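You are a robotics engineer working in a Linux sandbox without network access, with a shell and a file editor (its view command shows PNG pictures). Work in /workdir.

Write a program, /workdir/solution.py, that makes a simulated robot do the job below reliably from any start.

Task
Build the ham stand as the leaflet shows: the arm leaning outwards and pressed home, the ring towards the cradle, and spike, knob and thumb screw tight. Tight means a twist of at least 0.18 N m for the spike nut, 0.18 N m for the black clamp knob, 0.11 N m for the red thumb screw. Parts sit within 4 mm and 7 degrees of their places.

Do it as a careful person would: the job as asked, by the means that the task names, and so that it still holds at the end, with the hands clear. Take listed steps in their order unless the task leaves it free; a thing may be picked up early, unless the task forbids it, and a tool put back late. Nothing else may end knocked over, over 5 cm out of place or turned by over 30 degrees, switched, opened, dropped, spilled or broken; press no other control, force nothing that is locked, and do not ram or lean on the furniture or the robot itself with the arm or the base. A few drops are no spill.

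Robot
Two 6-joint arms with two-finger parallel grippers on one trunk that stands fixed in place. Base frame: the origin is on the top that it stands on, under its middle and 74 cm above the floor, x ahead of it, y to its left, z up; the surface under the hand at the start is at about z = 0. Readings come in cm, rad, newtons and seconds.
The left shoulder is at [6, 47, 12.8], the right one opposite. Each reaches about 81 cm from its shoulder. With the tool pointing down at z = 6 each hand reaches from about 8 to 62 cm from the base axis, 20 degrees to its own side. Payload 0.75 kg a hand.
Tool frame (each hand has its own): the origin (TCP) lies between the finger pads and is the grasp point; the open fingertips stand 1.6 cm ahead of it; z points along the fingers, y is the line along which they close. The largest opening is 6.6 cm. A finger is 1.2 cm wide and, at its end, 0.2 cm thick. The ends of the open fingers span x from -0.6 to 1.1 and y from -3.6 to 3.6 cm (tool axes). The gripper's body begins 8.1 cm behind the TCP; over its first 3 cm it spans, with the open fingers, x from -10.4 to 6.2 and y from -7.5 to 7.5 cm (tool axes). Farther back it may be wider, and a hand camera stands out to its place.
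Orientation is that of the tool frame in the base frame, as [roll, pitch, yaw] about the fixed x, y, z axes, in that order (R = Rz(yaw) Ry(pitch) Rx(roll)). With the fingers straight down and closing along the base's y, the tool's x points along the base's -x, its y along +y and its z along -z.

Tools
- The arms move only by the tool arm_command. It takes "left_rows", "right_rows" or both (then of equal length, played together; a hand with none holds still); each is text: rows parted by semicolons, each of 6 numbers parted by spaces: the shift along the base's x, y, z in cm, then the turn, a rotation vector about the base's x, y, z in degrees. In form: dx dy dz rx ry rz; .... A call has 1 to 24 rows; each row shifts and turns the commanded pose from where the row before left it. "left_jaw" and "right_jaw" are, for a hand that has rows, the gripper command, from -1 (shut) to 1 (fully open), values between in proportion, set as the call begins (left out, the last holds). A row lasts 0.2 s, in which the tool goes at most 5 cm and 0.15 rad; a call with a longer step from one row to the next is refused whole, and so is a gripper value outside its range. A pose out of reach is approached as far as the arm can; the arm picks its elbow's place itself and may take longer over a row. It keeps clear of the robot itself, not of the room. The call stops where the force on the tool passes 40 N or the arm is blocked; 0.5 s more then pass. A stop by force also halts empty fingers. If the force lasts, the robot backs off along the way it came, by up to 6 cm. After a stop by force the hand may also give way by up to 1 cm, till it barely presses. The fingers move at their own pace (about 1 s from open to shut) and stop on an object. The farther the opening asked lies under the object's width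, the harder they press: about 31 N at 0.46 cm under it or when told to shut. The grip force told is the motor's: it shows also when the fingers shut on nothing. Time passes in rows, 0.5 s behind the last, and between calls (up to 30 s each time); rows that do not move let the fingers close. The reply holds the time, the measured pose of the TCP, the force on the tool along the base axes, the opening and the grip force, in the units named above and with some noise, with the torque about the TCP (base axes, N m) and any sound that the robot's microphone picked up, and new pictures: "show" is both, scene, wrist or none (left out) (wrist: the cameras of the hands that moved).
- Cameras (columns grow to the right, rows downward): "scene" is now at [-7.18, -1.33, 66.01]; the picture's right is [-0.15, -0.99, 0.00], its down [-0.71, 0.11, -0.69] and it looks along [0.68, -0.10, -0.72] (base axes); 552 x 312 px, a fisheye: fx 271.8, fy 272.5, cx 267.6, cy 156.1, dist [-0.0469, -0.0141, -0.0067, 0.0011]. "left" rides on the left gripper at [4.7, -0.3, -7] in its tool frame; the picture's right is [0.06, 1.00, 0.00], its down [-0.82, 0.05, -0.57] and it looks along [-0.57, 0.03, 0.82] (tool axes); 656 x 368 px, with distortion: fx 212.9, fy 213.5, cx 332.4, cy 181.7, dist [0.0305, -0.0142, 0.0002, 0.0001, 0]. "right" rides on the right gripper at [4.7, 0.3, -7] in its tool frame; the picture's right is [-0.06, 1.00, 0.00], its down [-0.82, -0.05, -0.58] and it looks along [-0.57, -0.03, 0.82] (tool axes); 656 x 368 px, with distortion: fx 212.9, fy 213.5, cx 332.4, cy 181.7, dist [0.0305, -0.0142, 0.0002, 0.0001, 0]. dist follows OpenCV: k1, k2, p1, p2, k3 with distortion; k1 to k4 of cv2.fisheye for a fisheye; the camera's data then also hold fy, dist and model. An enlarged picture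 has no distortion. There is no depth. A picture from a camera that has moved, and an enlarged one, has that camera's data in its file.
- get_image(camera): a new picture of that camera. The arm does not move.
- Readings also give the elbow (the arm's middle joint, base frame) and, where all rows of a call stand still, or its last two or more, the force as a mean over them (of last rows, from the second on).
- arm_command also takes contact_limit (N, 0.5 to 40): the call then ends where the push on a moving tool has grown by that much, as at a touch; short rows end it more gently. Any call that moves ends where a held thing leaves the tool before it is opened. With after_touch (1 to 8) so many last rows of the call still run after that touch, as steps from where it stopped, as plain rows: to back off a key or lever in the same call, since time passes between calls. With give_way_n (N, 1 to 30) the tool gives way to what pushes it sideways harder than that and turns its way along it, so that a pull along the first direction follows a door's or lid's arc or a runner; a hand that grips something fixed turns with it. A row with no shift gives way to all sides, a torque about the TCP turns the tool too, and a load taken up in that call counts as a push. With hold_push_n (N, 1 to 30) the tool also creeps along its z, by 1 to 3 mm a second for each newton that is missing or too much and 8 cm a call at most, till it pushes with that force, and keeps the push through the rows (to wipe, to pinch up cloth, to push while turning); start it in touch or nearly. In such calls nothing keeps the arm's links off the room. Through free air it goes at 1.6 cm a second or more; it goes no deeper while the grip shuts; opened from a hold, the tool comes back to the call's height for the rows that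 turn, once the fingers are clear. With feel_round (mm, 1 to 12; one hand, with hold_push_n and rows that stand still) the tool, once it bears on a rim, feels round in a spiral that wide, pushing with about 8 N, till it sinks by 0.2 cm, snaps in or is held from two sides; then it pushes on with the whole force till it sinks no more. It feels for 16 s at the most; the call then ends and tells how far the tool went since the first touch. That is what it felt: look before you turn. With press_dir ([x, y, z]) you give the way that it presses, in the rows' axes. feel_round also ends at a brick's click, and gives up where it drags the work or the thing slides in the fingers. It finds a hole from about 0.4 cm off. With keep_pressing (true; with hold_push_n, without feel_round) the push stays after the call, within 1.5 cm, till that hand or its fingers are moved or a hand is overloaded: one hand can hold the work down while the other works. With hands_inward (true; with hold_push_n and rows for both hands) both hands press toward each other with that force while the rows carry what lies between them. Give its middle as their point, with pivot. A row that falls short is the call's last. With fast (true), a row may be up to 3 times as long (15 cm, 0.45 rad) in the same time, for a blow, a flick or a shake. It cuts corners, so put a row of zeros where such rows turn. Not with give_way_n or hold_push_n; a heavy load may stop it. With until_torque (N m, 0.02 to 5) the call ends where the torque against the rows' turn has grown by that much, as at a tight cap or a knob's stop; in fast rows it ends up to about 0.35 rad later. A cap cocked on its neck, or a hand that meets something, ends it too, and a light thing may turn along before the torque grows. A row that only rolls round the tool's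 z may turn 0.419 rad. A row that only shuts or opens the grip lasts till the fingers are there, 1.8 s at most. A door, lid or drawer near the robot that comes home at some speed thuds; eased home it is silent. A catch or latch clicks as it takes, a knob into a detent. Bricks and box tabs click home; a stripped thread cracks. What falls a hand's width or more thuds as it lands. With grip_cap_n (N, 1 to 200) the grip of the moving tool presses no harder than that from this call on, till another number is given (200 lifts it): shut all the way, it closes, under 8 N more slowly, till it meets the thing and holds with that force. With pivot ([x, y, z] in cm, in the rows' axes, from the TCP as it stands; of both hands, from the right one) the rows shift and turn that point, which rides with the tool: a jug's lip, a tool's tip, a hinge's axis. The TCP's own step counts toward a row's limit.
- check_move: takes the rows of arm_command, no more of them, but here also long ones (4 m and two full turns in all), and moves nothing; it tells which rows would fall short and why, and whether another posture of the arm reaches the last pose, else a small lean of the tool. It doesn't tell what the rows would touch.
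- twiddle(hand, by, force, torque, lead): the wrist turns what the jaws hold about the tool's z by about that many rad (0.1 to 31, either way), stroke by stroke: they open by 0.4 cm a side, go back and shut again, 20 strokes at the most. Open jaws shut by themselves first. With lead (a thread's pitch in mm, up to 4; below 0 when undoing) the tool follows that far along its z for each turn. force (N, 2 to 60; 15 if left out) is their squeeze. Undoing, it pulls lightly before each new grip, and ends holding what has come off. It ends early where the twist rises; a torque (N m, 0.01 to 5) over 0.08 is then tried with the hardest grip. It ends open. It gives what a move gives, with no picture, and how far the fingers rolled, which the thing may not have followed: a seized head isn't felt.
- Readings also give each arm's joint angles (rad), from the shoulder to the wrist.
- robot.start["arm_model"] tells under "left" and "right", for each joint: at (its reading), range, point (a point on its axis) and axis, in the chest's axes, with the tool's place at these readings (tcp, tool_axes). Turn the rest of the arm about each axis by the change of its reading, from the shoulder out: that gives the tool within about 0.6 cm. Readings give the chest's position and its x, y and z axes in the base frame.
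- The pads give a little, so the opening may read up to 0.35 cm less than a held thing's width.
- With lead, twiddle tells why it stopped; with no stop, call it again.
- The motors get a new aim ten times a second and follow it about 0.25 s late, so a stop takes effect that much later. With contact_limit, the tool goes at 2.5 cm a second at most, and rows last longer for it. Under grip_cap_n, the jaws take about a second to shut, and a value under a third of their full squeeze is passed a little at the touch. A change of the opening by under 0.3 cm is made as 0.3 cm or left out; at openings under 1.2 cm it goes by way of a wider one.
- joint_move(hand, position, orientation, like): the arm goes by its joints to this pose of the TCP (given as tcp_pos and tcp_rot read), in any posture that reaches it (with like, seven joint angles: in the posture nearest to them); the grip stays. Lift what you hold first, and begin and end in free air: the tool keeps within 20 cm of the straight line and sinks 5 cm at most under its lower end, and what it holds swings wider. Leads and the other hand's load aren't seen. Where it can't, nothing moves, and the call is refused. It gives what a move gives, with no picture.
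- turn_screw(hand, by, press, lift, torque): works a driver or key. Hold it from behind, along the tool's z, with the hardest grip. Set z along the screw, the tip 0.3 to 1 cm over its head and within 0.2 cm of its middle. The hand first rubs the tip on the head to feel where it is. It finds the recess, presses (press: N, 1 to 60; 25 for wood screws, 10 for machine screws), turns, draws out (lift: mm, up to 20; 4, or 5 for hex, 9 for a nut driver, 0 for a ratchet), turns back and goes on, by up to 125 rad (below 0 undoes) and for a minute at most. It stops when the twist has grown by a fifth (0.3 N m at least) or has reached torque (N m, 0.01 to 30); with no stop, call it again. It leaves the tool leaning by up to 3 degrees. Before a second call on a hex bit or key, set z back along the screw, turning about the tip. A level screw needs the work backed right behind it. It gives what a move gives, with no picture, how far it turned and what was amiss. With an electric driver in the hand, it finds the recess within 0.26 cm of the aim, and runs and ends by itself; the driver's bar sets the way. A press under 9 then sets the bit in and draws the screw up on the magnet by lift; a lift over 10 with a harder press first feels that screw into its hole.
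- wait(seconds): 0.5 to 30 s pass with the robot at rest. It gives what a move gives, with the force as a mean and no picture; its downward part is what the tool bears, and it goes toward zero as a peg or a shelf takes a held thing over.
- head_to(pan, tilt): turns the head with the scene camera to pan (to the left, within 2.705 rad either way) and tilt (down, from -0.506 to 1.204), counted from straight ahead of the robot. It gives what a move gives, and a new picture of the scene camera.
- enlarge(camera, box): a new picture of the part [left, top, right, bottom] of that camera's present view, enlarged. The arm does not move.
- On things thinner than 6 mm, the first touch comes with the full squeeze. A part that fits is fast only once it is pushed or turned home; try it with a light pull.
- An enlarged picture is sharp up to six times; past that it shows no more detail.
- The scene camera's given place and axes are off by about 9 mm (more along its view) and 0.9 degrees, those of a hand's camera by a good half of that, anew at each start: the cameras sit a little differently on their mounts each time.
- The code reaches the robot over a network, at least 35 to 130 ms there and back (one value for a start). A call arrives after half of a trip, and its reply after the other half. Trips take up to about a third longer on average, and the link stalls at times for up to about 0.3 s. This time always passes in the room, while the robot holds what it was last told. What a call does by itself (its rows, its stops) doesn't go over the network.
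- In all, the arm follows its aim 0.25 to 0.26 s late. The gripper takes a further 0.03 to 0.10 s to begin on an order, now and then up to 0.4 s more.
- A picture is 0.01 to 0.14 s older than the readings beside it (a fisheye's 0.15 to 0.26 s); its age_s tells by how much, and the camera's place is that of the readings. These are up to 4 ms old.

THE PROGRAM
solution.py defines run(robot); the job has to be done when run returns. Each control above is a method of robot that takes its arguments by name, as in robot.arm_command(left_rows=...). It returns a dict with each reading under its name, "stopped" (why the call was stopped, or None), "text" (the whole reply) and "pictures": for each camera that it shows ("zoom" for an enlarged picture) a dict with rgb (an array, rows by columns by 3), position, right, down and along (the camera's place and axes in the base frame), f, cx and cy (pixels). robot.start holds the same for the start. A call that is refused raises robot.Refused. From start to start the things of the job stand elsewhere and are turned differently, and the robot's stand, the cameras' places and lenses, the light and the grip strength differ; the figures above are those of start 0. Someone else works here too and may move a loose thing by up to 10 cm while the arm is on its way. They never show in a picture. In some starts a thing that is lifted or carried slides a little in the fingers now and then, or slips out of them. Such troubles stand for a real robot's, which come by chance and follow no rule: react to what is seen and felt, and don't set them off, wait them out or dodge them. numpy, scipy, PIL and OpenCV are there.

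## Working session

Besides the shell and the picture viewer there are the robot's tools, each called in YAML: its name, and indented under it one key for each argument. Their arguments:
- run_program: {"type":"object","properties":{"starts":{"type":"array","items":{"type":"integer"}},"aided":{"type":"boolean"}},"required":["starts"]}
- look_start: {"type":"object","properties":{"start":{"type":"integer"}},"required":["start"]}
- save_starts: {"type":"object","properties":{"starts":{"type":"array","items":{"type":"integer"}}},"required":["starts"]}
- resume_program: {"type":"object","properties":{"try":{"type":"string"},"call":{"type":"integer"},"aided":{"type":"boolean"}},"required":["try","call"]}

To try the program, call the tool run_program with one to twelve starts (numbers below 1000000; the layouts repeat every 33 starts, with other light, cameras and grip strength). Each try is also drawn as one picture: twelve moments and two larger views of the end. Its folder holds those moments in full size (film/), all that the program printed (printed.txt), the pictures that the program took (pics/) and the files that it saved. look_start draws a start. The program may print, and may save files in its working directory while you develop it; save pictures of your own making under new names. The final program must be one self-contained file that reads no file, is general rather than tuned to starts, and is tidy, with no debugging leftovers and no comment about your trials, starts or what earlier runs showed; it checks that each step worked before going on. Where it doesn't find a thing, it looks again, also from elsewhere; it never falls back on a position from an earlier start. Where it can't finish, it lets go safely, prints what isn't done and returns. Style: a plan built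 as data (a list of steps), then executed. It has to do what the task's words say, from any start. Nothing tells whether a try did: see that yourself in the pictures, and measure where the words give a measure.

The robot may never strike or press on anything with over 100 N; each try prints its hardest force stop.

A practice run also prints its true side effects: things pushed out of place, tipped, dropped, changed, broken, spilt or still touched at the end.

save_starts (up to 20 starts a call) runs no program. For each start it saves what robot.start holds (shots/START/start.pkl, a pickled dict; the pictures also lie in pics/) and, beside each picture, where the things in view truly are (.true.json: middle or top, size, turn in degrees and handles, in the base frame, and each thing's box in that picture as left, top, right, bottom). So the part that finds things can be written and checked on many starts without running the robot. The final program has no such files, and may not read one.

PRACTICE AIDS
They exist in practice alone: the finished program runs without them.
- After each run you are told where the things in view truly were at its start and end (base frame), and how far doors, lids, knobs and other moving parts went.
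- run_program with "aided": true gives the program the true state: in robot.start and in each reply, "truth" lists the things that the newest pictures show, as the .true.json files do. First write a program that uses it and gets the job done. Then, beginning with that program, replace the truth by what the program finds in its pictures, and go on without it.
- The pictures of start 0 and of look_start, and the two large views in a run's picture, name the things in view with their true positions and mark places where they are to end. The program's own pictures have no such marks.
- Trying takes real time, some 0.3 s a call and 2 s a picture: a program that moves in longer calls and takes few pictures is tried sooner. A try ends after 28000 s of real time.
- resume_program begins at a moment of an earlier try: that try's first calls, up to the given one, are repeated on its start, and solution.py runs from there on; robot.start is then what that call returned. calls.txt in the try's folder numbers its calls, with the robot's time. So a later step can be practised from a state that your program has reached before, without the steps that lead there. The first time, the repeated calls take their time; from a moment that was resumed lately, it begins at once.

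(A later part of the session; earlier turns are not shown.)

```bash
cd /workdir && cat src/50_parts.py src/55_world.py
```

```text
# ---------------------------------------------------------------- the kit

@dataclass
class Grasp:
    tool: np.ndarray    # in the part's frame
    width: float
    cost: float
    square: bool        # the tool's z lies on the part's axis

    @property
    def opening(self):
        return min(WIDEST, self.width + 1.5)


def pinches(point, across, width, tilts, bites, cost=0.0, down=-Z):
    """Grasps that close along across on a point, which lies a bite behind the fingertips.

    They come along down, turned about the closing line by each tilt (in degrees)."""
    across, result = unit(np.array(across, float)), []
    for sign, tilt, bite in product((1, -1), tilts, bites):
        along = rot(across * tilt * DEG) @ down
        axes = np.c_[np.cross(sign * across, along), sign * across, along]
        square = bool(along @ Z < -0.999 and np.hypot(*point[:2]) < 0.01)
        tool = pose(point + axes @ [0 if square else -PAD_X, 0, bite - TIP], axes)
        result.append(Grasp(tool, width, cost + 2 * (max(bites) - bite), square))
    return result


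@dataclass
class Kind:
    shape: Shape
    boxes: list
    colour: str
    rests: tuple = (Z,)     # the part's directions that may point up when it lies on the table, likeliest first
    turns: int = 1          # in how many turns about its z it looks the same
    grasps: list = field(default_factory=list)
    leans: tuple = ()       # by how many degrees it may be taken askew, so that it tips up as the fingers shut
    rescues: tuple = ()     # grasps that serve only to right it when it has fallen over
    topples: tuple = ()     # its directions that may then point up as it is let go

    def __post_init__(self):
        self.cloud = self.shape.cloud(max(0.7, self.shape.radius / 14))
        self.grasps = [grasp for grasp in self.grasps if distances(self.boxes, apply(grasp.tool, PALM_CLOUD)).min() > 1.5]
        self.hull = self.shape.cloud(max(1.0, self.shape.radius / 4))
        self.round = self.turns > 4
        self.spins = spins(Z, np.arange(self.turns) * 2 * np.pi / self.turns)

    def rest(self, up, position=(0, 0), yaw=0.0):
        """Its pose on the table, with its middle over the position."""
        axes = rot(Z * yaw) @ (rot(X * np.pi) if up @ Z < -0.999 else swing(up, Z))
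        middle = axes @ self.shape.centre
        return pose(np.r_[position - middle[:2], -(self.shape.points @ axes[2]).min()], axes)

    def settled(self, place):
        """Its pose on the table that is nearest to the given one."""
        place, up = min(product(place @ self.spins, self.rests), key=lambda pair: -(pair[0][2, :3] @ pair[1]).round(6))
        level = swing(place[:3, :3] @ up, Z) @ place[:3, :3] @ self.rest(up)[:3, :3].T
        return self.rest(up, apply(place, self.shape.centre)[:2], heading(level[:, 0]))

    def yaws(self, up, step):
        """The turns on the table that differ from each other."""
        return np.arange(0, 2 * np.pi / (self.turns if abs(up[2]) > 0.9 else 1) - 1e-6, step)


def rolled(axis, *degrees):
    """The directions that point up when a part has rolled this far about one of its axes."""
    return tuple(rot(-axis * angle * DEG) @ Z for angle in degrees)


def stud(neck, bottom, shoulder, top):
    return (loft([oblong(neck, neck, bottom), oblong(neck, neck, shoulder - 0.12),
                  oblong(neck - 0.17, neck - 0.17, shoulder)])
            + lathe([(0.395, shoulder), (0.395, top - 0.29), (0.235, top)], 20))


def bored(radius, height, bore, chamfer):
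    return lathe([(radius, 0), (radius, height), (bore + chamfer, height), (bore, height - chamfer), (bore, 0)],
                 closed=True)


def plate(length, width, thickness, hole, x=0.0):
    return loft([oblong(length, width, 0, x), oblong(length, width, thickness, x),
                 oblong(hole, hole, thickness), oblong(hole, hole, 0)], closed=True)


def arm_side(y, inset):
    """The wooden arm's bowed outline at this y, drawn in by the rounding of its edges."""
    share = np.linspace(0, 1, 11)
    bow, z = 4 * share * (1 - share), inset + share * (ARM_TOP - 2 * inset)
    back, front = -2.1 + 2.78 * share - 0.137 * bow, 2.08 + 2.2 * share - 0.905 * bow
    return np.r_[np.c_[back + inset, np.full(11, y), z], np.c_[front - inset, np.full(11, y), z][::-1]]


def rounded_block(length, width, bottom, top, radius):
    angles = np.linspace(0, np.pi / 2, 4)
    corners = [(corner, rot(Z * (angle + index * np.pi / 2)) @ X)
               for index, corner in enumerate(oblong(length - 2 * radius, width - 2 * radius, 0)) for angle in angles]
    levels = ([(angle, bottom + radius * (1 - np.cos(angle))) for angle in angles]
              + [(angle, top - radius * (1 - np.cos(angle))) for angle in angles[::-1]])
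    return loft([[corner + radius * np.sin(angle + 0.01) * outwards + z * Z for corner, outwards in corners]
                 for angle, z in levels])


STUD_X, SOCKET_X, PLATE_TOP, SHANK_TOP, STUD_TOP, SOCKET_TOP = -11.0, 13.5, 2.3, 5.46, 6.55, 4.55
ARM_X, ARM_EDGE, ARM_TOP, NECK_TOP, ARM_STUD_TOP, TENON = 2.48, 1.8, 12.2, 12.82, 14.88, 2.25
LEAD = 0.125 / (2 * np.pi)      # how far a thread advances for each rad
BOSS_X, BOSS_TOP, SCREW_SHAFT, HOLDER_TOP = -5.5, 8.58, 1.87, 2.4
DISH_RADIUS, DISH_TOP, DISH_FLOOR, SPACER_TOP, CRADLE_TOP, RING_TOP, WASHER_TOP = 5.45, 1.9, 0.4, 2.0, 0.8, 0.78, 0.87
WING = shift(0, 2.818, 0.783) @ turn(X * 0.841) @ shift(y=2.33)
WINGS = (WING, turn(Z * np.pi) @ WING)
BAND = shift(BOSS_X, 0, 4.1) @ turn(Y * np.pi / 2)
AROUND, SIDEWAYS, COARSE, NEAR_TOP = range(-180, 180, 5), range(-140, 141, 5), range(-140, 141, 10), range(-35, 36, 5)
BOARD = shift(-9.6) @ turn(Y * 30 * DEG)
FITTINGS = stud(1.0, PLATE_TOP, SHANK_TOP, STUD_TOP).moved(shift(STUD_X)) + loft(
    [oblong(4.26, 3.66, PLATE_TOP), oblong(4.26, 3.66, SOCKET_TOP), oblong(3.48, 2.88, SOCKET_TOP),
     oblong(3.08, 2.48, SOCKET_TOP - 0.5), oblong(3.08, 2.48, PLATE_TOP)], closed=True).moved(shift(SOCKET_X))

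KINDS = {
    'leaflet': Kind(
        block(0.3, 42, 0.2, 30.5).moved(BOARD), [box(3, 44, 0, 31.5, 0.2, BOARD), box(8, 43, 0, 20, 6)], 'any'),
    'base': Kind(
        block(38, 15, 0.5, PLATE_TOP) + block(1, 1, 0, 0.5) + FITTINGS,
        [box(38, 15, 0, PLATE_TOP), drum(0.6, 0, STUD_TOP, STUD_X), box(4.3, 3.7, 0, SOCKET_TOP, SOCKET_X)], 'grey',
        grasps=[grasp for x, z, across, width in ((STUD_X, 4.6, X, 1.0), (STUD_X, 4.6, Y, 1.0), (SOCKET_X, 4.1, X, 4.26),
                                                  (SOCKET_X, 4.1, Y, 3.66))
                for grasp in pinches((x, 0, z), across, width, range(-45, 46, 5), (1.0,))]),
    'holder': Kind(
        block(12, 7, 0, HOLDER_TOP) + loop(oblong(3.11, 2.51, HOLDER_TOP, -2.5)) + loop(oblong(0.92, 0.92, HOLDER_TOP, 4.2)),
        [box(12, 7, 0, HOLDER_TOP)], 'grey'),
    'dish': Kind(
        lathe([(DISH_RADIUS, 0), (DISH_RADIUS, DISH_TOP), (5.14, DISH_TOP), (5.14, 0.8), (5.04, 0.6), (4.84, 0.47),
               (4.54, DISH_FLOOR), (0.775, DISH_FLOOR), (0.775, 0)], 48, True),
        [drum(DISH_RADIUS, 0, DISH_FLOOR)]
        + [box(0.45, 2.8, 0, DISH_TOP, 5.22, turn(Z * angle * DEG)) for angle in range(0, 360, 30)], 'grey', (Z, -Z), 24,
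        pinches((5.3, 0, 1.5), X, 0.3, NEAR_TOP, (0.7, 0.45))),
    'spacer': Kind(
        bored(2.1, SPACER_TOP, 0.785, 0.09), [drum(2.1, 0, SPACER_TOP)], 'black', (Z, Y), 24,
        pinches((0, 0, 1.2), X, 4.2, SIDEWAYS, (0.8, 0.5))),
    'cradle': Kind(
        sum((block(5, 4.66, -0.41, 0).moved(wing) for wing in WINGS), plate(5, 5.63, CRADLE_TOP, 1.074)),
        [box(5, 5.7, 0, CRADLE_TOP)] + [box(5, 4.7, -0.41, 0, frame=wing) for wing in WINGS], 'grey', (Z, X, -Z), 2,
        pinches((0, 0, 0.5), X, 5.0, NEAR_TOP, (0.35, 0.15)),
        rescues=(*pinches((0, 0, 0.4), X, 5.0, range(125, 181, 5), (0.8,)),
                 *pinches((2.0, 0, 0.4), Z, CRADLE_TOP, NEAR_TOP, (0.7,), down=-X)),
        topples=rolled(Y, 45) + rolled(X, 90)),
    'nut': Kind(
        lathe([(0.54, 0), (1.3, 0), (1.3, 1.5), (0.91, 1.5), (0.12, 4.04), (0.001, 4.04), (0.001, 1), (0.41, 1),
               (0.41, 0.13)], 24, True),
        [drum(1.3, 0, 1.5), drum(0.6, 0, 4.0)], 'grey', (Y, Z), 24,
        pinches((0, 0, 0.9), X, 2.5, SIDEWAYS, (0.65, 0.4))),
    'arm': Kind(
        loft([oblong(2.6, 2.0, -TENON), oblong(3.0, 2.4, 0.2 - TENON), oblong(3.0, 2.4, 0)])
        + loft([arm_side(y, inset) for y, inset in ((-1.7, 0.25), (-1.61, 0.09), (-1.45, 0), (1.45, 0), (1.61, 0.09),
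                                                    (1.7, 0.25))])
        + stud(1.19, ARM_TOP, NECK_TOP, ARM_STUD_TOP).moved(shift(ARM_X)),
        [box(3, 2.4, -TENON, 0), box(4.3, 3.4, 0, 4, 0.05), box(3.6, 3.4, 4, 8.2, 0.6), box(4.5, 3.4, 8.2, ARM_TOP, 2.05),
         drum(0.6, ARM_TOP, ARM_STUD_TOP, ARM_X)], 'gold', (Y, -Y) + rolled(Y, -101, 80), 1,
        [grasp for x, z, slope, width, tilts, bites, cost in (
            (0.87, 6.8, 0.225, 3.0, SIDEWAYS, (1.2, 0.7), 0), (0.31, 3.7, 0.136, 3.35, COARSE, (0.9,), 4),
            (1.79, 10.2, 0.315, 3.12, COARSE, (0.9,), 4), (0, -1.05, 0, 3.0, COARSE, (0.7,), 12))
         for grasp in pinches((x, 0, z), X - slope * Z, width, tilts, bites, cost, unit(-Z - slope * X))]
        + pinches((2.2, 0, 11.0), Y, 3.4, NEAR_TOP, (1.0,)) + pinches((0.87, 0, 6.8), Y, 3.4, COARSE, (0.9,), 2),
        (-20, -10, 10, 20)),
    'ring': Kind(
        plate(8.7, 3.21, RING_TOP, 1.265, -2.55)
        + lathe([(3.5, -0.905), (3.5, 0.905), (3.1, 0.905), (3.1, -0.905)], closed=True).moved(BAND)
        + lathe([(0.945, 7.4), (0.945, BOSS_TOP), (0.595, BOSS_TOP), (0.447, BOSS_TOP - 0.15), (0.447, 7.4)], 24,
                True).moved(shift(BOSS_X)),
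        [box(8.7, 3.2, 0, RING_TOP, -2.55), drum(3.5, -0.91, 0.91, frame=BAND), drum(0.95, 7, BOSS_TOP, BOSS_X)],
        'grey', rolled(X, 0, 59, -59, 129, -129) + rolled(Y, -93, 126), 1,
        pinches((BOSS_X, 0, 7.8), X, 1.85, NEAR_TOP, (1.2,), 6.0)
        + [grasp for grasp in pinches((-1.7, 0, 0.4), Y, 3.2, range(-30, 1, 5), (0.3,)) if grasp.tool[0, 0] > 0],
        leans=(-15, 15),
        rescues=(*(grasp for way in rolled(X, *range(-90, 91, 15)) if way @ Z < 0.9
                   for grasp in pinches(BAND[:3, 3] + 3.3 * way, X, 1.81, (0,), (0.9,), down=-way)),
                 *pinches((1.2, 0, 0.4), Z, RING_TOP, NEAR_TOP, (0.7,), down=-X),
                 *pinches((-5.8, 0, 0.2), Y, 3.2, range(-130, -84, 5), (0.6,))),
        topples=rolled(X, 0, 59, -59) + rolled(Y, -35, 55)),
    'washer': Kind(
        bored(1.35, WASHER_TOP, 0.465, 0.085), [drum(1.35, 0, WASHER_TOP)], 'gold', (Z, Y), 24,
        pinches((0, 0, 0.5), X, 2.7, SIDEWAYS, (0.35, 0.15))),
    'knob': Kind(
        lathe([(1.31, 0), (1.56, 0.82), (1.7, 1.3), (1.7, 2.18), (1.58, 2.41), (1.13, 2.77)]),
        [drum(1.7, 0, 2.75)], 'black', (Z, Y, -Z), 24,
        pinches((0, 0, 1.75), X, 3.4, AROUND, (0.8, 0.4))),
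    'screw': Kind(
        rounded_block(3.38, 0.99, 2.55, 4.04, 0.24) + lathe([(0.85, SCREW_SHAFT), (0.85, 2.55)], 24)
        + lathe([(0.23, 0), (0.39, 0.23), (0.39, SCREW_SHAFT)], 16),
        [box(3.4, 1.0, 2.5, 4.0), drum(0.85, SCREW_SHAFT, 2.6), drum(0.4, 0, 2)], 'red', rolled(X, 103, 180), 2,
        pinches((0, 0, 3.3), X, 3.4, AROUND, (0.55, 0.3, 0.1))
        + pinches((0, 0, 0.9), X, 0.78, range(-20, 21, 10), (0.6,), 6, -Y)
        + pinches((0, 0, 2.02), Z, 4.04, range(-10, 11, 10), (0.2, 0.1), 14, -Y)),
}


@dataclass
class Seat:
    """Where a part goes on its carrier. It meets the carrier at the first of its gates, and narrows at the others."""
    carrier: str
    place: np.ndarray
    gates: tuple
    torque: float = 0.0     # for a thread: the twist that makes it tight
    squeeze: float = 0.0    # and a grip that slips before it can strip


def on_stud(z, gates=(STUD_TOP, SHANK_TOP), **thread):
    return Seat('base', shift(STUD_X, 0, z), tuple(gate - z for gate in gates), **thread)


def on_arm(z, gates=(ARM_STUD_TOP,), **thread):
    return Seat('arm', shift(ARM_X, 0, z), tuple(gate - z for gate in gates), **thread)


SEATS = {
    'dish': on_stud(PLATE_TOP),
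    'spacer': on_stud(PLATE_TOP + DISH_FLOOR),
    'cradle': on_stud(PLATE_TOP + DISH_FLOOR + SPACER_TOP),
    'nut': on_stud(PLATE_TOP + DISH_FLOOR + SPACER_TOP + CRADLE_TOP, (STUD_TOP,), torque=0.18, squeeze=40),
    'arm': Seat('base', shift(SOCKET_X, 0, SOCKET_TOP), (TENON,)),
    'ring': on_arm(ARM_TOP, (ARM_STUD_TOP, NECK_TOP)),
    'washer': on_arm(ARM_TOP + RING_TOP),
    'knob': on_arm(ARM_TOP + RING_TOP + WASHER_TOP, torque=0.18, squeeze=18),
    'screw': Seat('ring', shift(BOSS_X, 0, BOSS_TOP - SCREW_SHAFT), (SCREW_SHAFT,), torque=0.11, squeeze=11),
}
LODGINGS = {        # where a part can be stood to be taken anew
    'screw': [Seat('holder', shift(4.2, 0, HOLDER_TOP - SCREW_SHAFT) @ turn(Z * yaw * DEG), (SCREW_SHAFT,))
              for yaw in range(0, 180, 15)],
    'arm': [Seat('holder', shift(-2.5, 0, HOLDER_TOP) @ turn(Z * yaw), (TENON,)) for yaw in (0, np.pi)],
}
INLETS = {          # where a threaded part stays by itself before it is screwed in
    'screw': [Seat('ring', shift(BOSS_X, 0, BOSS_TOP - 1.05) @ turn(Z * yaw * DEG), (1.05,)) for yaw in range(0, 180, 15)],
}
PRESSES = pinches((1.75, 0, ARM_TOP), Y, 0.3, range(-40, 41, 5), (0,))      # the fingertips astride the arm's stud


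# ---------------------------------------------------------------- the world

class Trouble(Exception):
    """A step has not gone as it should. The named thing, if any, has to be looked at anew."""

    def __init__(self, text, name=None):
        super().__init__(text)
        self.name = name


class Lost(Trouble):
    def __init__(self, name):
        super().__init__(f'the {name} is not where it should be', name)


class Bump(Trouble):
    def __init__(self, side, reason):
        super().__init__(f'the {side} hand was stopped: {reason}')


def rod(a, b, radius):
    return drum(radius, -radius / 2, np.linalg.norm(b - a) + radius / 2, frame=pose(a, swing(Z, b - a)))


ROBOT_BOXES = ([drum(5.5, 0, 6.5), drum(4, 0, 11), rod(10 * Z, np.array([-9, 0, 62]), 2.8)]
               + [drum(radius, 0, top, frame=pose(shoulder(side) * [1, 1, 0]))
                  for side in SIDES for radius, top in ((10.3, 3.5), (7.5, 16))])
ROBOT_SHAPES = ([lathe([(5.5, 0), (5.5, 6), (3.6, 11)], 12),
                 lathe([(2.8, 0), (2.8, 22)], 8).moved(pose(10 * Z, swing(Z, Z - 0.5 * X)))]
                + [(lathe([(10.5, 0), (10.5, 3.5), (7.5, 8), (7.5, 16)], 12) + block(14, 11, 0, 9, -10))
                   .moved(pose(shoulder(side) * [1, 1, 0])) for side in SIDES])
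TABLE = box(400, 400, -10, 0)
PLAY = spread(0.07, 0.2 * DEG)


class World:
    """Where the hands and the things are believed to be, and how much room there is between them."""

    def __init__(self):
        self.belief = Belief()
        self.joints, self.openings = {}, {}
        self.carrier = {}           # for each thing: the hand or thing that it rides on, or None for the table
        self.seats = {}             # for each thing that sits on another: the seat
        self.last_seen = {}         # for each thing that has been lost: where it was
        self.table, self.walls = None, []
        self.wary = False           # the step in hand has gone wrong before, so other ways are to be tried
        self.random = np.random.default_rng(0)
        self.belief.put('scene', np.eye(4), spread((0.9, 0.9, 1.5), 0.9 * DEG))
        for side in SIDES:
            self.belief.put(side + ' foot', np.eye(4), spread(0.5, 0.5 * DEG))
            self.belief.put(side + ' play', np.eye(4), PLAY)
            self.belief.put(side + ' lens', np.eye(4), spread(0.7, 0.6 * DEG))
            for index, (axis, error) in enumerate(zip(JOINT_AXES, (0.8, 0.5, 0.5, 2.0, 2.0, 2.0))):
                self.belief.put(f'{side} {index}', np.eye(4), spread(0.04, (0.1 + error * axis) * DEG))

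    def chain(self, name):
        if name is None:
            return []
        if name in SIDES:
            return arm_chain(name, self.joints[name])
        return self.chain(self.carrier[name]) + [name]

    def place(self, name):
        return self.belief.locate(self.chain(name))

    def held_by(self, side):
        return next((name for name, carrier in self.carrier.items() if carrier == side), None)

    def lay(self, name, place, sideways, yaw, tilt=0.3 * DEG):
        """Notes that a thing lies on the table."""
        self.carrier[name] = None
        self.belief.put(name, place, spread((sideways, sideways, 0.03 + tilt), (tilt, tilt, yaw), inv(place)))

    def stand_at(self, table):
        """Notes the table's top. Walls run along its far edge and a little way off its right one."""
        frame, half, _ = self.table = table
        self.walls = [box(10, 400, -10, 200, half[0] + 5, frame), box(10, 400, -10, 200, half[1] + 21, frame @ turn(-Z * np.pi / 2))]

    def inland(self, points):
        """How far points are from the table's edge."""
        frame, half, _ = self.table
        return (half[:2] - np.abs(apply(inv(frame), points)[:, :2])).min(axis=1)

    def middle(self, name):
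        return apply(self.place(name), KINDS[name].shape.centre)

    def forget(self, name):
        """Drops a thing that is not where it was believed to be, and all that rides on it."""
        if name in self.carrier:
            for rider in [rider for rider, carrier in self.carrier.items() if carrier == name]:
                self.forget(rider)
            self.last_seen[name] = self.middle(name)
            del self.carrier[name]
            self.seats.pop(name, None)

    def root(self, name):
        """The thing on the table, or the hand, that a thing rides on in the end."""
        return name if name in SIDES or self.carrier[name] is None else self.root(self.carrier[name])

    def take(self, name, side, planned):
        """Notes that a hand has shut on a thing, which centres and squares it between the fingers."""
        twist = gap(inv(self.place(side)) @ self.place(name) @ inv(planned), np.eye(4)) * [1, 0, 1, 0, 1, 0]
        self.seats.pop(name, None)
        self.carrier[name] = side
        self.belief.put(name, nudge(np.eye(4), twist) @ planned, 0.0)
        self.belief.loosen(name, self.slip(name, (0.15, 0.08, 0.15), (3, 4, 3)))

    def slip(self, name, shifts=(0.1, 0.02, 0.1), degrees=(0.7, 2, 0.7)):
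        """The covariance of a held thing's moves between the fingertips."""
        in_hand = self.belief.poses[name]
        lever = np.block([[np.eye(3), np.cross(np.eye(3), in_hand[:3, 3] - Z).T], [np.zeros((3, 3)), np.eye(3)]])
        lever = np.kron(np.eye(2), in_hand[:3, :3].T) @ lever
        return lever @ spread(shifts, np.array(degrees) * DEG) @ lever.T

    def mishap(self, name):
        """The covariance of what a slip, a knock or a jam may have done to a thing."""
        if self.carrier[name] in SIDES:
            return self.slip(name, (0.5, 0.05, 0.5), (4, 12, 4))
        if name in self.seats and self.seats[name].torque:
            return spread((0.06, 0.06, 0.5), np.array([2, 2, 20]) * DEG)
        if name in self.seats:
            return spread((0.15, 0.15, 0.8), np.array([6, 6, 12]) * DEG)
        return spread((0.8, 0.8, 0.03), np.array([1, 1, 40 / (1 + KINDS[name].shape.radius / 2)]) * DEG, inv(self.place(name)))

    def seat(self, name, seat, spin=np.eye(4), doubt=spread(0.06, 1.5 * DEG)):
        self.carrier[name], self.seats[name] = seat.carrier, seat
        self.belief.put(name, seat.place @ spin, doubt)

    def thread(self, name, place):
        """Notes that a part stands on its thread, about as high and as far turned as in this pose."""
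        place = inv(self.seat_place(SEATS[name])) @ place
        self.seat(name, SEATS[name], shift(z=place[2, 3]) @ turn(Z * heading(place[:3, 0])),
                  spread((0.03, 0.03, 0.1), np.array([1.5, 1.5, 4]) * DEG))

    def seat_place(self, seat):
        return self.place(seat.carrier) @ seat.place

    def off_seat(self, name):
        """The twist by which a part is off its seat, in the seat's frame."""
        return gap(inv(self.seats[name].place) @ self.belief.poses[name], np.eye(4))

    def may_sag(self):
        """Until the knob holds it down, the ring's weight tips it over the arm's edge, and it lifts the washer."""
        tipping = np.r_[ARM_EDGE * Z, -Y] * 12 * DEG
        self.seat('ring', SEATS['ring'], shift(-ARM_EDGE) @ turn(-Y * 16 * DEG) @ shift(ARM_EDGE),
                  spread(0.1, 1.5 * DEG) + np.outer(tipping, tipping))
        if 'washer' in self.seats:
            self.seat('washer', SEATS['washer'], shift(z=0.5), spread((0.06, 0.06, 0.6), 8 * DEG))

    def arm_boxes(self, side):
        links = frames(side, self.joints[side])
        tool, points = links[5], [link[:3, 3] for link in links]
        return [rod(points[1], points[2], 5.0), rod(points[2], points[3], 3.5), rod(points[3], apply(tool, -11 * Z), 4.5),
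                box(16.8, 15, -15, -8, -2, tool), box(4.8, self.openings[side] + 7, -8, TIP, frame=tool)]

    def boxes(self, name):
        if name not in self.carrier:
            return []
        place = self.place(name)
        return [(place @ frame, half, radius) for frame, half, radius in KINDS[name].boxes]

    def obstacles(self, side=None, ignore=()):
        """All that the arm of this side has to keep clear of; without a side, all but the arms."""
        things = [name for name, carrier in self.carrier.items() if name not in ignore and (not side or carrier != side)]
        return (ROBOT_BOXES + self.walls + [part for name in things for part in self.boxes(name)]
                + [part for other in SIDES if side not in (None, other) for part in self.arm_boxes(other)])

    def shapes(self, without):
        """All that can hide a thing from a camera."""
        result = [KINDS[name].shape.moved(self.place(name)) for name in self.carrier if name != without]
        for side in SIDES:
            tool, points = self.place(side), [link[:3, 3] for link in frames(side, self.joints[side])]
            result += [shape.moved(tool @ shift(y=sign * self.openings[side] / 2)) for sign, shape in FINGERS.items()]
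            result.append(PALM.moved(tool @ shift(z=-1)))
            for a, b in zip([points[0] * [1, 1, 0]] + points[1:3], points[1:4]):
                result.append(lathe([(4, 0), (4, np.linalg.norm(b - a))], 6).moved(pose(a, swing(Z, b - a))))
        return result


class Space:
    """The free room of one arm, with a given opening and load, among obstacles that stand still."""

    def __init__(self, side, boxes, opening, load=np.zeros((0, 3))):
        self.side, self.boxes = side, boxes
        self.points = np.r_[hand_cloud(opening), load]
        self.margins = np.r_[np.full(len(PALM_CLOUD), 0.5), np.full(len(self.points) - len(PALM_CLOUD), 0.1)]
        self.margins[len(self.points) - len(load):] = -0.1

    def room(self, joints):
        """How far the arm is from coming too near anything (3 cm at most)."""
        links = frames(self.side, joints)
        upper, elbow, wrist = (links[index][:3, 3] for index in (1, 2, 3))
        bones = np.r_[np.linspace(upper, elbow, 11)[6:], np.linspace(elbow, wrist, 11)]
        points = apply(links[5], self.points)
        middle = apply(links[5], -8 * Z)
        gaps = distances(self.boxes, np.r_[[middle], bones])
        near = gaps[:, 0] <= max(np.linalg.norm(points - middle, axis=1).max() + 3.5, gaps[:, 0].min())
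        hand = distances([part for part, chosen in zip(self.boxes, near) if chosen], points)
        return min(3.0, gaps[:, 1:].min() - 5.0, (hand - self.margins).min())

    def passable(self, corners, margin):
        """Whether the arm keeps the margin along straight joint moves; near its ends less will do."""
        path = subdivide(self.side, corners, 1.5, 0.1)
        moves = np.r_[0, np.cumsum(np.abs(np.diff(path, axis=0)) @ [40, 40, 40, 20, 20, 8])]
        wanted = np.minimum(margin, np.minimum(min(self.room(path[0]), margin) + 0.1 * moves,
                                               min(self.room(path[-1]), margin) + 0.1 * (moves[-1] - moves))) - 0.15
        order = np.argsort(np.arange(len(path)) % 5, kind='stable')
        return all(self.room(path[index]) >= wanted[index] for index in order)

    def ascent(self, joints, height, drift=np.zeros(3)):
        """Corners that lift the hand's lowest point to this height, drawn in as far as the reach demands."""
        tool = frames(self.side, joints)[5]
        rise = max(0.0, height - apply(tool, self.points)[:, 2].min())
        inwards = unit((shoulder(self.side) - apply(tool, -WRIST * Z)) * [1, 1, 0])
        shares = np.linspace(0, 1, int(rise / 5.8) + 2)[1:]
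        for pull in (0, 2, 4, 7, 11, 16, 22, -4, -8):
            corners = joints_for(self.side, np.array([pose(share * rise * (Z + drift) + share ** 2 * pull * inwards) @ tool
                                                      for share in shares]))
            if (leeway(corners).min() > min(0.0, leeway(joints)) - 0.01
                    and np.abs(np.diff(corners, axis=0, prepend=[joints])).max() < 1.5):
                return list(corners)
        return [joints]

    def ways(self, start, goal):
        """Corners to try between start and goal: none, then ever higher ones, then detours chosen by chance."""
        heights, random = (4, 7, 10, 14, 19, 25, 31), np.random.default_rng(0)
        yield []
        for height in heights:
            yield self.ascent(start, height) + self.ascent(goal, height)[::-1]
        while True:
            height = random.choice(heights[2:])
            up, down = (self.ascent(end, height, random.normal(0, 0.3, 3) * [1, 1, 0]) for end in (start, goal))
            between = (up[-1] + down[-1]) / 2 + random.normal(0, [0.25, 0.35, 0.35, 0.2, 0.2, 0.5])
            yield up + [np.clip(between, LOWEST, HIGHEST)] * random.integers(2) + down[::-1]

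    def route(self, start, goal, margin, high):
        """The corners of a free way from start to goal, as low as it can be unless it is to be high."""
        for share, count in ((1.0, 60), (0.5, 160), (0.1, 160)):
            for way in islice(self.ways(start, goal), 3 * (high and share == 1), count):
                if self.passable([start, *way, goal], share * margin):
                    return [*way, goal]
        raise Trouble(f'the {self.side} hand has no free way')


def subdivide(side, corners, step, angle):
    """Joints along straight joint moves, so close that the tool goes a step or turns an angle at most."""
    path = [corners[0]]
    for start, end in zip(corners, corners[1:]):
        tools = frames(side, np.linspace(start, end, 13))[5]
        shifts = np.linalg.norm(np.diff(tools[:, :3, 3], axis=0), axis=1)
        turns = np.linalg.norm(np.diff(tools[:, :3, :3], axis=0), axis=(1, 2)) / np.sqrt(2)
        count = int(12 * max(shifts.max() / step, turns.max() / angle) + 0.999)
        path.extend(np.linspace(start, end, count + 1)[1:])
```

```bash
cd /workdir && cat src/85_worker.py
```

```text
# ---------------------------------------------------------------- handling

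class Worker(Looker):
    """Takes parts and puts them where they belong."""

    def shut_on(self, name, hold):
        """Brings the open fingers round a thing and shuts them. Returns the hand."""
        hand, grasp = self.use(hold.side), hold.grasp

        def tool(back=0.0):
            return hold.tool(self.world.place(name)) @ shift(z=-back)

        hand.travel(tool(STAND_OFF), grasp.opening)
        aim = tool()
        self.look_at(hand, name, 2.5)
        if np.linalg.norm(gap(tool(), aim) * [1, 1, 1, 8, 8, 8]) > 3:
            raise Trouble(f'the {name} lies otherwise than planned')
        hand.slide(tool(2.1))
        hand.settle(tool(2.1), within=0.15)
        self.look_at(hand, name)
        hand.slide(tool(0.5))
        hand.settle(tool(0.5), tries=3)
        hand.push(tool())
        hand.jaw(0, grip_cap_n=200)
        if not -0.5 < hand.opening - grasp.width < 0.35:
            hand.jaw(grasp.opening)
            hand.slide(hand.tool @ shift(z=-STAND_OFF))
            self.belief.loosen(name, 0.25 * self.world.mishap(name))
            raise Trouble(f'the fingers did not get hold of the {name}')
        return hand

    def pick(self, name, hold):
        hand = self.shut_on(name, hold)
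        self.world.take(name, hand.side, inv(hold.spin @ hold.grasp.tool))
        hand.slide(shift(z=hold.berth.rise) @ hand.tool)
        self.look_at(hand, name)

    def put(self, name, hold):
        hand, berth, seat = self.use(hold.side), hold.berth, hold.berth.seat

        def tool(height, twist=0.0):
            place = self.world.seat_place(seat) if seat else berth.place
            return shift(z=height) @ place @ turn(Z * twist) @ hold.spin @ inv(self.belief.poses[name])

        if seat is None:
            hand.travel(tool(berth.rise))
            self.belief.loosen(name, self.world.slip(name))
            if not self.look_at(hand, name):
                return
            floor = max(0.0, -apply(tool(0), hand_corners(hand.opening))[:, 2].min())
            hand.slide(tool(floor + 0.45))
            hand.settle(tool(floor + 0.35), self.world.place(name)[:3, 3], 0.15, 3)
            hand.push(tool(floor - 0.12))
        else:
            if seat.torque:
                first, last = self.stroke(hand, name, hold.grasp)
                hold.spin = turn(Z * first)
            if not self.sight(hand, name, berth, tool(berth.rise)):
                return
            self.insert(hand, name, seat, tool)
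            if seat.torque:
                height = self.height_of(name, seat) - 0.4
                hand.drive(hand.joints_to([tool(height + LEAD * twist, twist) for twist in np.linspace(0, last - first, 12)]))
        self.let_go(hand, name, hold)

    def sight(self, hand, name, berth, hover):
        """Looks at the part and its seat together, from as near to the hovering pose as a clear view allows.

        True if the part has not slid in the fingers."""
        seat, world, wide = berth.seat, self.world, self.eyes.wide[hand.side]
        gate = apply(berth.place, (seat.gates[0] + KINDS[name].shape.points[:, 2].min()) * Z)
        marks = gate + np.r_[circle(0.8, 0, 6), circle(0.8, -1.2, 6)] * [1, 1, seat.carrier != 'holder']
        blockers = [shape.moved(shift(y=sign * hand.opening / 2)) for sign, shape in FINGERS.items()]
        blockers.append(KINDS[name].shape.moved(self.belief.poses[name]))
        space, best = hand.space(), (-np.inf, hover)
        wide.camera = self.belief.locate(wide.mount)
        for x, y, z in product(range(-8, 9), range(-6, 7, 2), (0.3, 2)):
            tool = shift(*(hover[:3, :2] @ [x, y] * [1, 1, 0] + z * Z)) @ hover
            local = apply(inv(tool), marks)
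            hidden = np.any([shape.hides(wide.eye, local) for shape in blockers] + [~wide.inside(wide.project(local), 12)], axis=0)
            merit = -12 * hidden.mean() - np.linalg.norm([x, y, z]) / 2
            if merit > best[0]:
                joints = joints_for(hand.side, tool)
                if leeway(joints) > 0 and space.room(joints) > 0.7:
                    best = merit, tool
        hand.travel(best[1])
        self.belief.loosen(name, world.slip(name))
        view = self.eyes.shoot(hand.side, np.r_[apply(world.place(name), KINDS[name].cloud), marks, marks - 2 * Z])
        verdict = self.eyes.observe(view, name, wary=True)
        if verdict == 'gone':
            raise Lost(name)
        verdicts = {other: self.eyes.observe(view, other, wary=carrier is None) for other, carrier in world.carrier.items()
                    if world.root(other) == world.root(seat.carrier)}
        signs = {sign for other, sign in verdicts.items() if seat.carrier in world.chain(other)}
        if 'gone' in signs and not signs & set(SEEN):
            raise Lost(seat.carrier)
        return verdict != 'moved'

    def height_of(self, name, seat):
        return (inv(self.world.seat_place(seat)) @ self.world.place(name))[2, 3]

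    def insert(self, hand, name, seat, tool):
        """Lowers a part through the gates of its seat, and feels round for the way where it catches."""
        hand.slide(tool(seat.gates[0] + 0.8))
        if name == 'arm':
            view = self.eyes.shoot('scene', self.world.place(name)[None, :3, 3], 9)
            for other in (seat.carrier, name):
                self.eyes.observe(view, other)
        for gate in seat.gates:
            if self.height_of(name, seat) < gate - 0.3:
                continue
            hand.slide(tool(gate + 0.5))
            hand.settle(tool(gate + 0.35), self.world.place(name)[:3, 3], (0.06, 0.06, 0.15), 4)
            hand.push(tool(gate - 0.6), 0.3)
            self.note(name, seat, 'through gate %.2f' % gate)
            for _ in range(0 if seat.torque else 2):
                if self.height_of(name, seat) > gate - 0.28:
                    hand.send(np.zeros((3, 6)), hold_push_n=6, feel_round=3, press_dir=[0, 0, -1])
                    self.note(name, seat, 'felt')
            if self.height_of(name, seat) > gate - (0.1 if seat.torque else 0.25):
                self.withdraw(hand, name, seat)
        if not seat.torque:
            hand.push(tool(-0.2), 0.8)
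            self.note(name, seat, 'down')
            if self.height_of(name, seat) > (0.8 if name == 'arm' else 1.6 if name == 'washer' else 0.3):
                self.withdraw(hand, name, seat)

    def withdraw(self, hand, name, seat):
        hand.slide(shift(z=seat.gates[0] + 1.2 - self.height_of(name, seat)) @ hand.tool)
        self.belief.loosen(name, 0.1 * self.world.mishap(name))
        self.belief.loosen(hand.side + ' play', spread(0.15, 0))
        raise Trouble(f'the {name} does not go onto the {seat.carrier}')

    def let_go(self, hand, name, hold):
        world, seat, place = self.world, hold.berth.seat, self.world.place(name)
        hand.jaw(min(WIDEST, hand.opening + 1.5))
        if seat and seat.carrier != 'holder' and SEATS[name].torque:
            world.thread(name, place)
        elif seat and name == 'arm':
            world.seat(name, seat, inv(world.seat_place(seat)) @ place, spread(0.1, 2 * DEG))
        elif seat:
            world.seat(name, seat, hold.spin, spread((0.08, 0.08, 0.06), np.array([1.5, 1.5, 3]) * DEG))
        else:
            world.lay(name, KINDS[name].settled(place), 0.15, 2 * DEG)
        hand.tally()
        hand.slide(hand.tool @ shift(z=-STAND_OFF))
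        if seat and seat.carrier == 'arm':
            world.may_sag()
            if name != 'ring':
                self.look_at(hand, 'ring', 2)
        self.look_at(hand, name, 2)

    def is_on(self, name):
        """Whether a part is on its seat as well as it can be before it is pressed home or clamped."""
        seat = SEATS[name]
        if self.world.seats.get(name) is not seat:
            return False
        place, kind = inv(seat.place) @ self.belief.poses[name], KINDS[name]
        tilt, yaw = angle_between(place[:3, 2], Z), abs(wrap(heading(place[:3, 0]), 2 * np.pi / kind.turns))
        if seat.torque:
            return True
        if seat.carrier == 'arm':
            return place[2, 3] < 1.5 and tilt < 42 * DEG and yaw < 12 * DEG
        return place[2, 3] < (0.8 if name == 'arm' else 0.3) and tilt < 6 * DEG and (kind.round or yaw < 7 * DEG)

    def bring(self, name, goals, done, avoid=()):
        """Takes a part, by as many grasps as it needs, to one of the goals."""
        self.unload(keep=name)
        for _ in range(14):
            if name not in self.world.carrier:
                self.find(name)
            if done():
                return
            holds = plan_holds(self.world, name, goals(), avoid)
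            if self.world.carrier[name] in SIDES:
                self.put(name, holds[1])
            else:
                self.pick(name, holds[0])
        raise Trouble(f'the {name} does not stay where it is put')

    def fit(self, name):
        """Puts a part on its seat."""
        def berths():
            return [seat_berth(self.world, SEATS[name])] + [seat_berth(self.world, seat, 2) for seat in INLETS.get(name, [])]

        self.bring(name, berths, lambda: self.is_on(name))

    def set_aside(self, name, avoid):
        """Puts a part down on the table, clear of these boxes."""
        def clear():
            return (self.world.carrier[name] is None
                    and distances([TABLE, *avoid], apply(self.world.place(name), KINDS[name].cloud))[1:].min(initial=1) > 0)

        def berths():
            return table_berths(self.world, name, [KINDS[name].settled(self.world.place(name))[2, :3]], avoid)

        self.bring(name, berths, clear, avoid)

    def unload(self, keep=None):
        """Puts down what a hand still holds from a step that was broken off."""
        for name in {self.world.held_by(side) for side in SIDES} - {None, keep}:
            self.set_aside(name, [])

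    def draw_base(self):
        """Slides the base, if need be, to where the hands can turn the nut, the knob and the screw from above."""
        for _ in range(5):
            drag = spare_reach(self.world.place('base')).min() < 1.0 and plan_drag(self.world)
            if not drag:
                break
            for name in drag.in_the_way:
                self.set_aside(name, [box(44, 21, 0, 3, frame=place) for place in drag.path] + elbow_room(drag.path[-1]))
            self.pull(drag)
        if spare_reach(self.world.place('base')).min() < -1.5:
            raise Trouble('the base does not come within reach')

    def pull(self, drag):
        """Drags the base. Its friction and the arm's may set off the force stop; then the hand pulls on from there."""
        world, hand = self.world, self.shut_on('base', drag.hold)
        start, tools = hand.tool, shift(z=0.25) @ drag.path @ inv(drag.path[0]) @ hand.tool
        way = tools[-1, :3, 3] - tools[0, :3, 3]
        for _ in range(8):
            here = hand.tool[:3, 3]
            ahead = [tool for tool in tools if (tool[:3, 3] - here) @ unit(way) > 1.0]
            if not ahead or hand.opening < drag.hold.grasp.width - 0.5:
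                break
            path = hand.joints_to([shift(z=tools[0, 2, 3] - here[2]) @ hand.tool] + ahead)
            path[:, 0] += pan_lag(hand.side, here, way)
            if not hand.drive(subdivide(hand.side, [hand.joints, *path], 0.5, 0.1)[1:]):
                break
            if np.linalg.norm(hand.tool[:3, 3] - here) < 0.5:
                break
        moved = hand.tool @ inv(start) @ world.place('base')
        hand.command([hand.joints])
        hand.jaw(drag.hold.grasp.opening)
        hand.aim = hand.goal = hand.joints
        world.lay('base', KINDS['base'].settled(moved), 0.6, 0.0)
        turning = np.r_[np.cross(drag.handle, Z), Z] * 6 * DEG
        self.belief.loosen('base', np.outer(turning, turning))
        hand.slide(hand.tool @ shift(z=-STAND_OFF))
        for _ in range(2):
            if self.look_from(hand.side, world.middle('base'), 28, 0.25):
                self.look_at(hand, 'base')

    def make_room(self):
        """Sets those parts aside that the stand would hem in."""
        for name in SEATS:
            if self.world.carrier[name] is None and hemmed_in(self.world, name):
                self.set_aside(name, elbow_room(self.world.place('base')) + self.world.boxes(name))

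    def press(self, name):
        """Presses the arm home with the fingertips astride its stud."""
        self.unload()
        berth = Berth(self.world.place(name))
        holds = Regrasps(self.world, name, [berth], [berth], grasps=PRESSES).solve()[1]
        if not holds:
            raise Trouble(f'no hand can press on the {name}')
        hand, grasp = self.use(holds[0].side), holds[0].grasp

        def tool(height):
            return shift(z=height) @ self.world.place(name) @ grasp.tool

        hand.travel(tool(STAND_OFF), grasp.opening)
        self.look_at(hand, name)
        hand.slide(tool(0.7))
        hand.settle(tool(0.7))
        hand.push(tool(-0.1))
        for force in (15, 28):
            hand.send(np.zeros((8, 6)), hold_push_n=force, press_dir=[0, 0, -1])
        hand.slide(tool(STAND_OFF))
        self.world.seat(name, SEATS[name])
        self.look_at(hand, name)
        if self.height_of(name, SEATS[name]) > 0.2:
            raise Trouble(f'the {name} is not home')

    def stroke(self, hand, name, grasp):
        """From where to where the hand can turn a part clockwise on its seat."""
        world, twists = self.world, np.arange(-36, 36) * 5 * DEG
        joints = joints_for(hand.side, world.seat_place(SEATS[name]) @ spins(Z, twists) @ grasp.tool)
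        order = np.argsort(joints[:, 5])
        boxes = world.obstacles(hand.side, [name, 'cradle'])
        if 'ring' in world.seats:
            boxes += [(world.seat_place(SEATS['ring']) @ frame, *sizes) for frame, *sizes in KINDS['ring'].boxes]
        space = Space(hand.side, boxes, grasp.width + 0.9)
        free = [leeway(q) > 0.03 and space.room(q) > 0.1 for q in joints[order]]
        edges = np.flatnonzero(np.diff(np.r_[0, free, 0])).reshape(-1, 2)
        if not len(edges):
            raise Trouble(f'there is no room to turn the {name}')
        first, last = max(edges, key=lambda edge: edge[1] - edge[0])
        return twists[order[first]], twists[order[first]] - (last - first - 1) * 5 * DEG

    def tighten(self, name):
        """Screws a part down stroke by stroke. Whenever it resists, it is taken anew and drawn up."""
        world, seat, kind = self.world, SEATS[name], KINDS[name]
        self.unload()
        berth = Berth(world.seat_place(seat) @ shift(z=self.height_of(name, seat)), seat)
        holds = Regrasps(world, name, [berth], [berth]).solve()[1]
        if not holds:
            raise Trouble(f'no hand can turn the {name}', name)
        hand, grasp = self.use(holds[0].side), next(grasp for grasp in kind.grasps if grasp.square)
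        grasp = replace(grasp, tool=grasp.tool @ shift(-PAD_X * kind.round))
        first, last = self.stroke(hand, name, grasp)
        opening, period = grasp.width + 0.9, 1e-3 if kind.round else 2 * np.pi / kind.turns

        def tool(twist, lift=0.0):
            return world.seat_place(seat) @ shift(z=self.height_of(name, seat) + lift) @ turn(Z * twist) @ grasp.tool

        def arc(start, end, lead=0.0):
            twists = np.linspace(start, end, 2 + int(abs(end - start) / 0.28))[1:]
            return hand.joints_to([tool(twist, lead * (twist - start)) for twist in twists])

        def twist_now():
            yaw = heading((inv(world.seat_place(seat)) @ hand.tool @ inv(grasp.tool))[:3, 0])
            return (first + last) / 2 + wrap(yaw - (first + last) / 2)

        def grip_twist():
            return first - (first + 0.1 - heading(self.belief.poses[name][:3, 0])) % period + 0.1 * (not kind.round)

        def holding():
            return abs(hand.opening - grasp.width + 0.05) < 0.25

        hand.travel(tool(grip_twist(), STAND_OFF), opening)
        self.look_at(hand, name)
        hand.slide(tool(grip_twist(), 0.5))
        turned, unseen, snug, spare, twist = 0.0, 0.0, False, 0.09, 0.0
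        for _ in range(90):
            start, twist = grip_twist(), 0.0
            hand.settle(tool(start), within=(0.08, 0.08, 0.12), tries=4)
            hand.jaw(0, grip_cap_n=200 if snug else seat.squeeze)
            op = hand.opening
            if holding() and snug:
                twist = self.draw_up(hand, seat.torque, start - last)
                snug = twist > 0.15
            elif holding():
                snug = bool(hand.drive(arc(start, last, LEAD), until_torque=0.1)) or hand.twist() > 0.14
            angle, slipped = start - twist_now(), not holding()
            self.belief.loosen('base', 0.3 * slipped * world.mishap('base'))
            print('  stroke %.2f' % angle, 'h %.2f' % self.height_of(name, seat), 'T %.2f' % hand.twist(), 'op', op, hand.opening, snug,
                  gap(hand.tool, tool(twist_now()))[:3])
            hand.jaw(opening, grip_cap_n=200)
            hand.tally()
            self.belief.poses[name] = self.belief.poses[name] @ shift(z=-LEAD * angle) @ turn(-Z * angle)
            self.belief.loosen(name, spread((0, 0, 0.5 * LEAD * angle), (0, 0, 0.03)))
            turned, unseen = turned + angle, unseen + angle
            if twist > seat.torque + spare or turned * LEAD > seat.gates[0] + 0.5:
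                break
            spare = max(0.045, spare - 0.015 * (twist > seat.torque))
            hand.follow(arc(twist_now(), grip_twist()), fast=True)
            if unseen > 12 or snug or slipped:
                unseen = 0.0
                self.look_at(hand, name)
        hand.slide(shift(z=STAND_OFF) @ hand.tool)
        self.belief.loosen('base', 0.02 * world.mishap('base'))
        tight = twist > seat.torque + spare
        if tight and seat.carrier == 'arm':
            for other in ('ring', 'washer'):
                world.seat(other, SEATS[other])
            self.look_at(hand, 'ring')
        world.thread(name, world.place(name))
        self.look_at(hand, name)
        print(name, world.off_seat(name) / np.repeat([1, DEG], 3))
        if not tight or self.height_of(name, seat) > 0.3:
            raise Trouble(f'the {name} is not tight on its seat')

    def draw_up(self, hand, torque, arc):
        """Turns on in small steps, by the arc at most. Returns the twist that the part has borne."""
        twists, opening, start, end = [0.0, 0.0], hand.opening, hand.tool, hand.aim[5] + min(arc, 0.7)
        while hand.aim[5] < end and len(twists) < 30:
            hand.command([hand.aim + (0.035 if twists[-1] < 0.12 else 0.02) * np.eye(6)[5]])
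            if hand.opening < opening - 0.15 or np.linalg.norm(gap(hand.tool, start)[:2]) > 0.5:
                break
            twists.append(hand.twist())
            if np.mean(twists[-2:]) > 1.3 * torque + 0.09 or len(twists) > 10 and np.median(twists[-5:]) < 0.12:
                break
        print('   twists', np.round(twists[2:], 2))
        return np.convolve(twists, [0.5, 0.5], 'valid').max()

    def note(self, name, seat, text):
        rel = inv(self.world.place(seat.carrier) @ seat.place) @ self.world.place(name)
        hand = self.hands[self.world.carrier[name]]
        print('  ', name, text, rel[:3, 3], 'axis', (rel[:2, 2] / DEG).round(1), 'yaw %.1f' % (heading(rel[:3, 0]) / DEG),
              'F', hand.reply[hand.side + '_force'], 'op', hand.opening)

    def empty_hands(self):
        """Lowers whatever the fingers may still hold onto a free part of the table, and opens them."""
        for side, hand in self.hands.items():
            name = self.world.held_by(side)
            if name:
                if hand.opening > min(grasp.width for grasp in KINDS[name].grasps) - 0.6:
                    self.set_down(self.use(side), name)
                self.world.forget(name)
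                hand.jaw(WIDEST)
                hand.slide(hand.tool @ shift(z=-STAND_OFF))

    def set_down(self, hand, name):
        """Lowers a thing whose pose in the fingers is in doubt till it, or the hand, touches the table."""
        space, tool = hand.space(), hand.tool
        height = tool[2, 3] - apply(tool, space.points)[:, 2].min()
        for spot in free_spots(self.world, name):
            over = pose(np.r_[spot, height + 3], tool[:3, :3])
            joints = joints_for(hand.side, np.array([over, shift(z=-3) @ over]))
            if leeway(joints).min() > 0 and space.room(joints[0]) > 2.5:
                hand.travel(over)
                hand.push(shift(z=-2.5) @ over)
                hand.push(shift(z=-5) @ over, contact_limit=8)
                return

    def recover(self, trouble, count):
        """Makes sure of what a trouble has put in doubt. It is the count-th of its step."""
        world, name = self.world, getattr(trouble, 'name', None)
        held = [name for name, carrier in world.carrier.items() if carrier in SIDES]
        if name in held:
            self.empty_hands()
        elif name in world.seats or name in world.carrier.values() and name:
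            self.belief.loosen(world.root(name), world.mishap(world.root(name)))
            for link in world.chain(name)[::-1]:
                if self.confirm(link, [nearer(world.middle(link))] * 3) or link == 'base':
                    break
                world.forget(link)
        elif name:
            world.forget(name)
        elif isinstance(trouble, Bump) and count > 1:
            for loose in [loose for loose in SEATS if world.carrier.get(loose, '') is None]:
                if not self.confirm(loose, ['scene']):
                    world.forget(loose)
        elif count % 3 == 0:
            self.unload()

    def inspect(self):
        """Makes sure that every part is in its place, and leaves the hands clear."""
        world = self.world
        for name in (name for name, seat in SEATS.items() if seat.torque):
            if not self.confirm(name, ['scene', nearer(world.middle(name))]):
                raise Lost(name)
        self.park()
        for name in SEATS:
            print('inspect', name, self.world.off_seat(name) / np.repeat([1, DEG], 3))
            place = inv(SEATS[name].place) @ self.belief.poses[name]
            if np.linalg.norm(place[:3, 3]) > 0.4 or angle_between(place[:3, 2], Z) > 7 * DEG:
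                raise Trouble(f'the {name} is not in its place', name)
```

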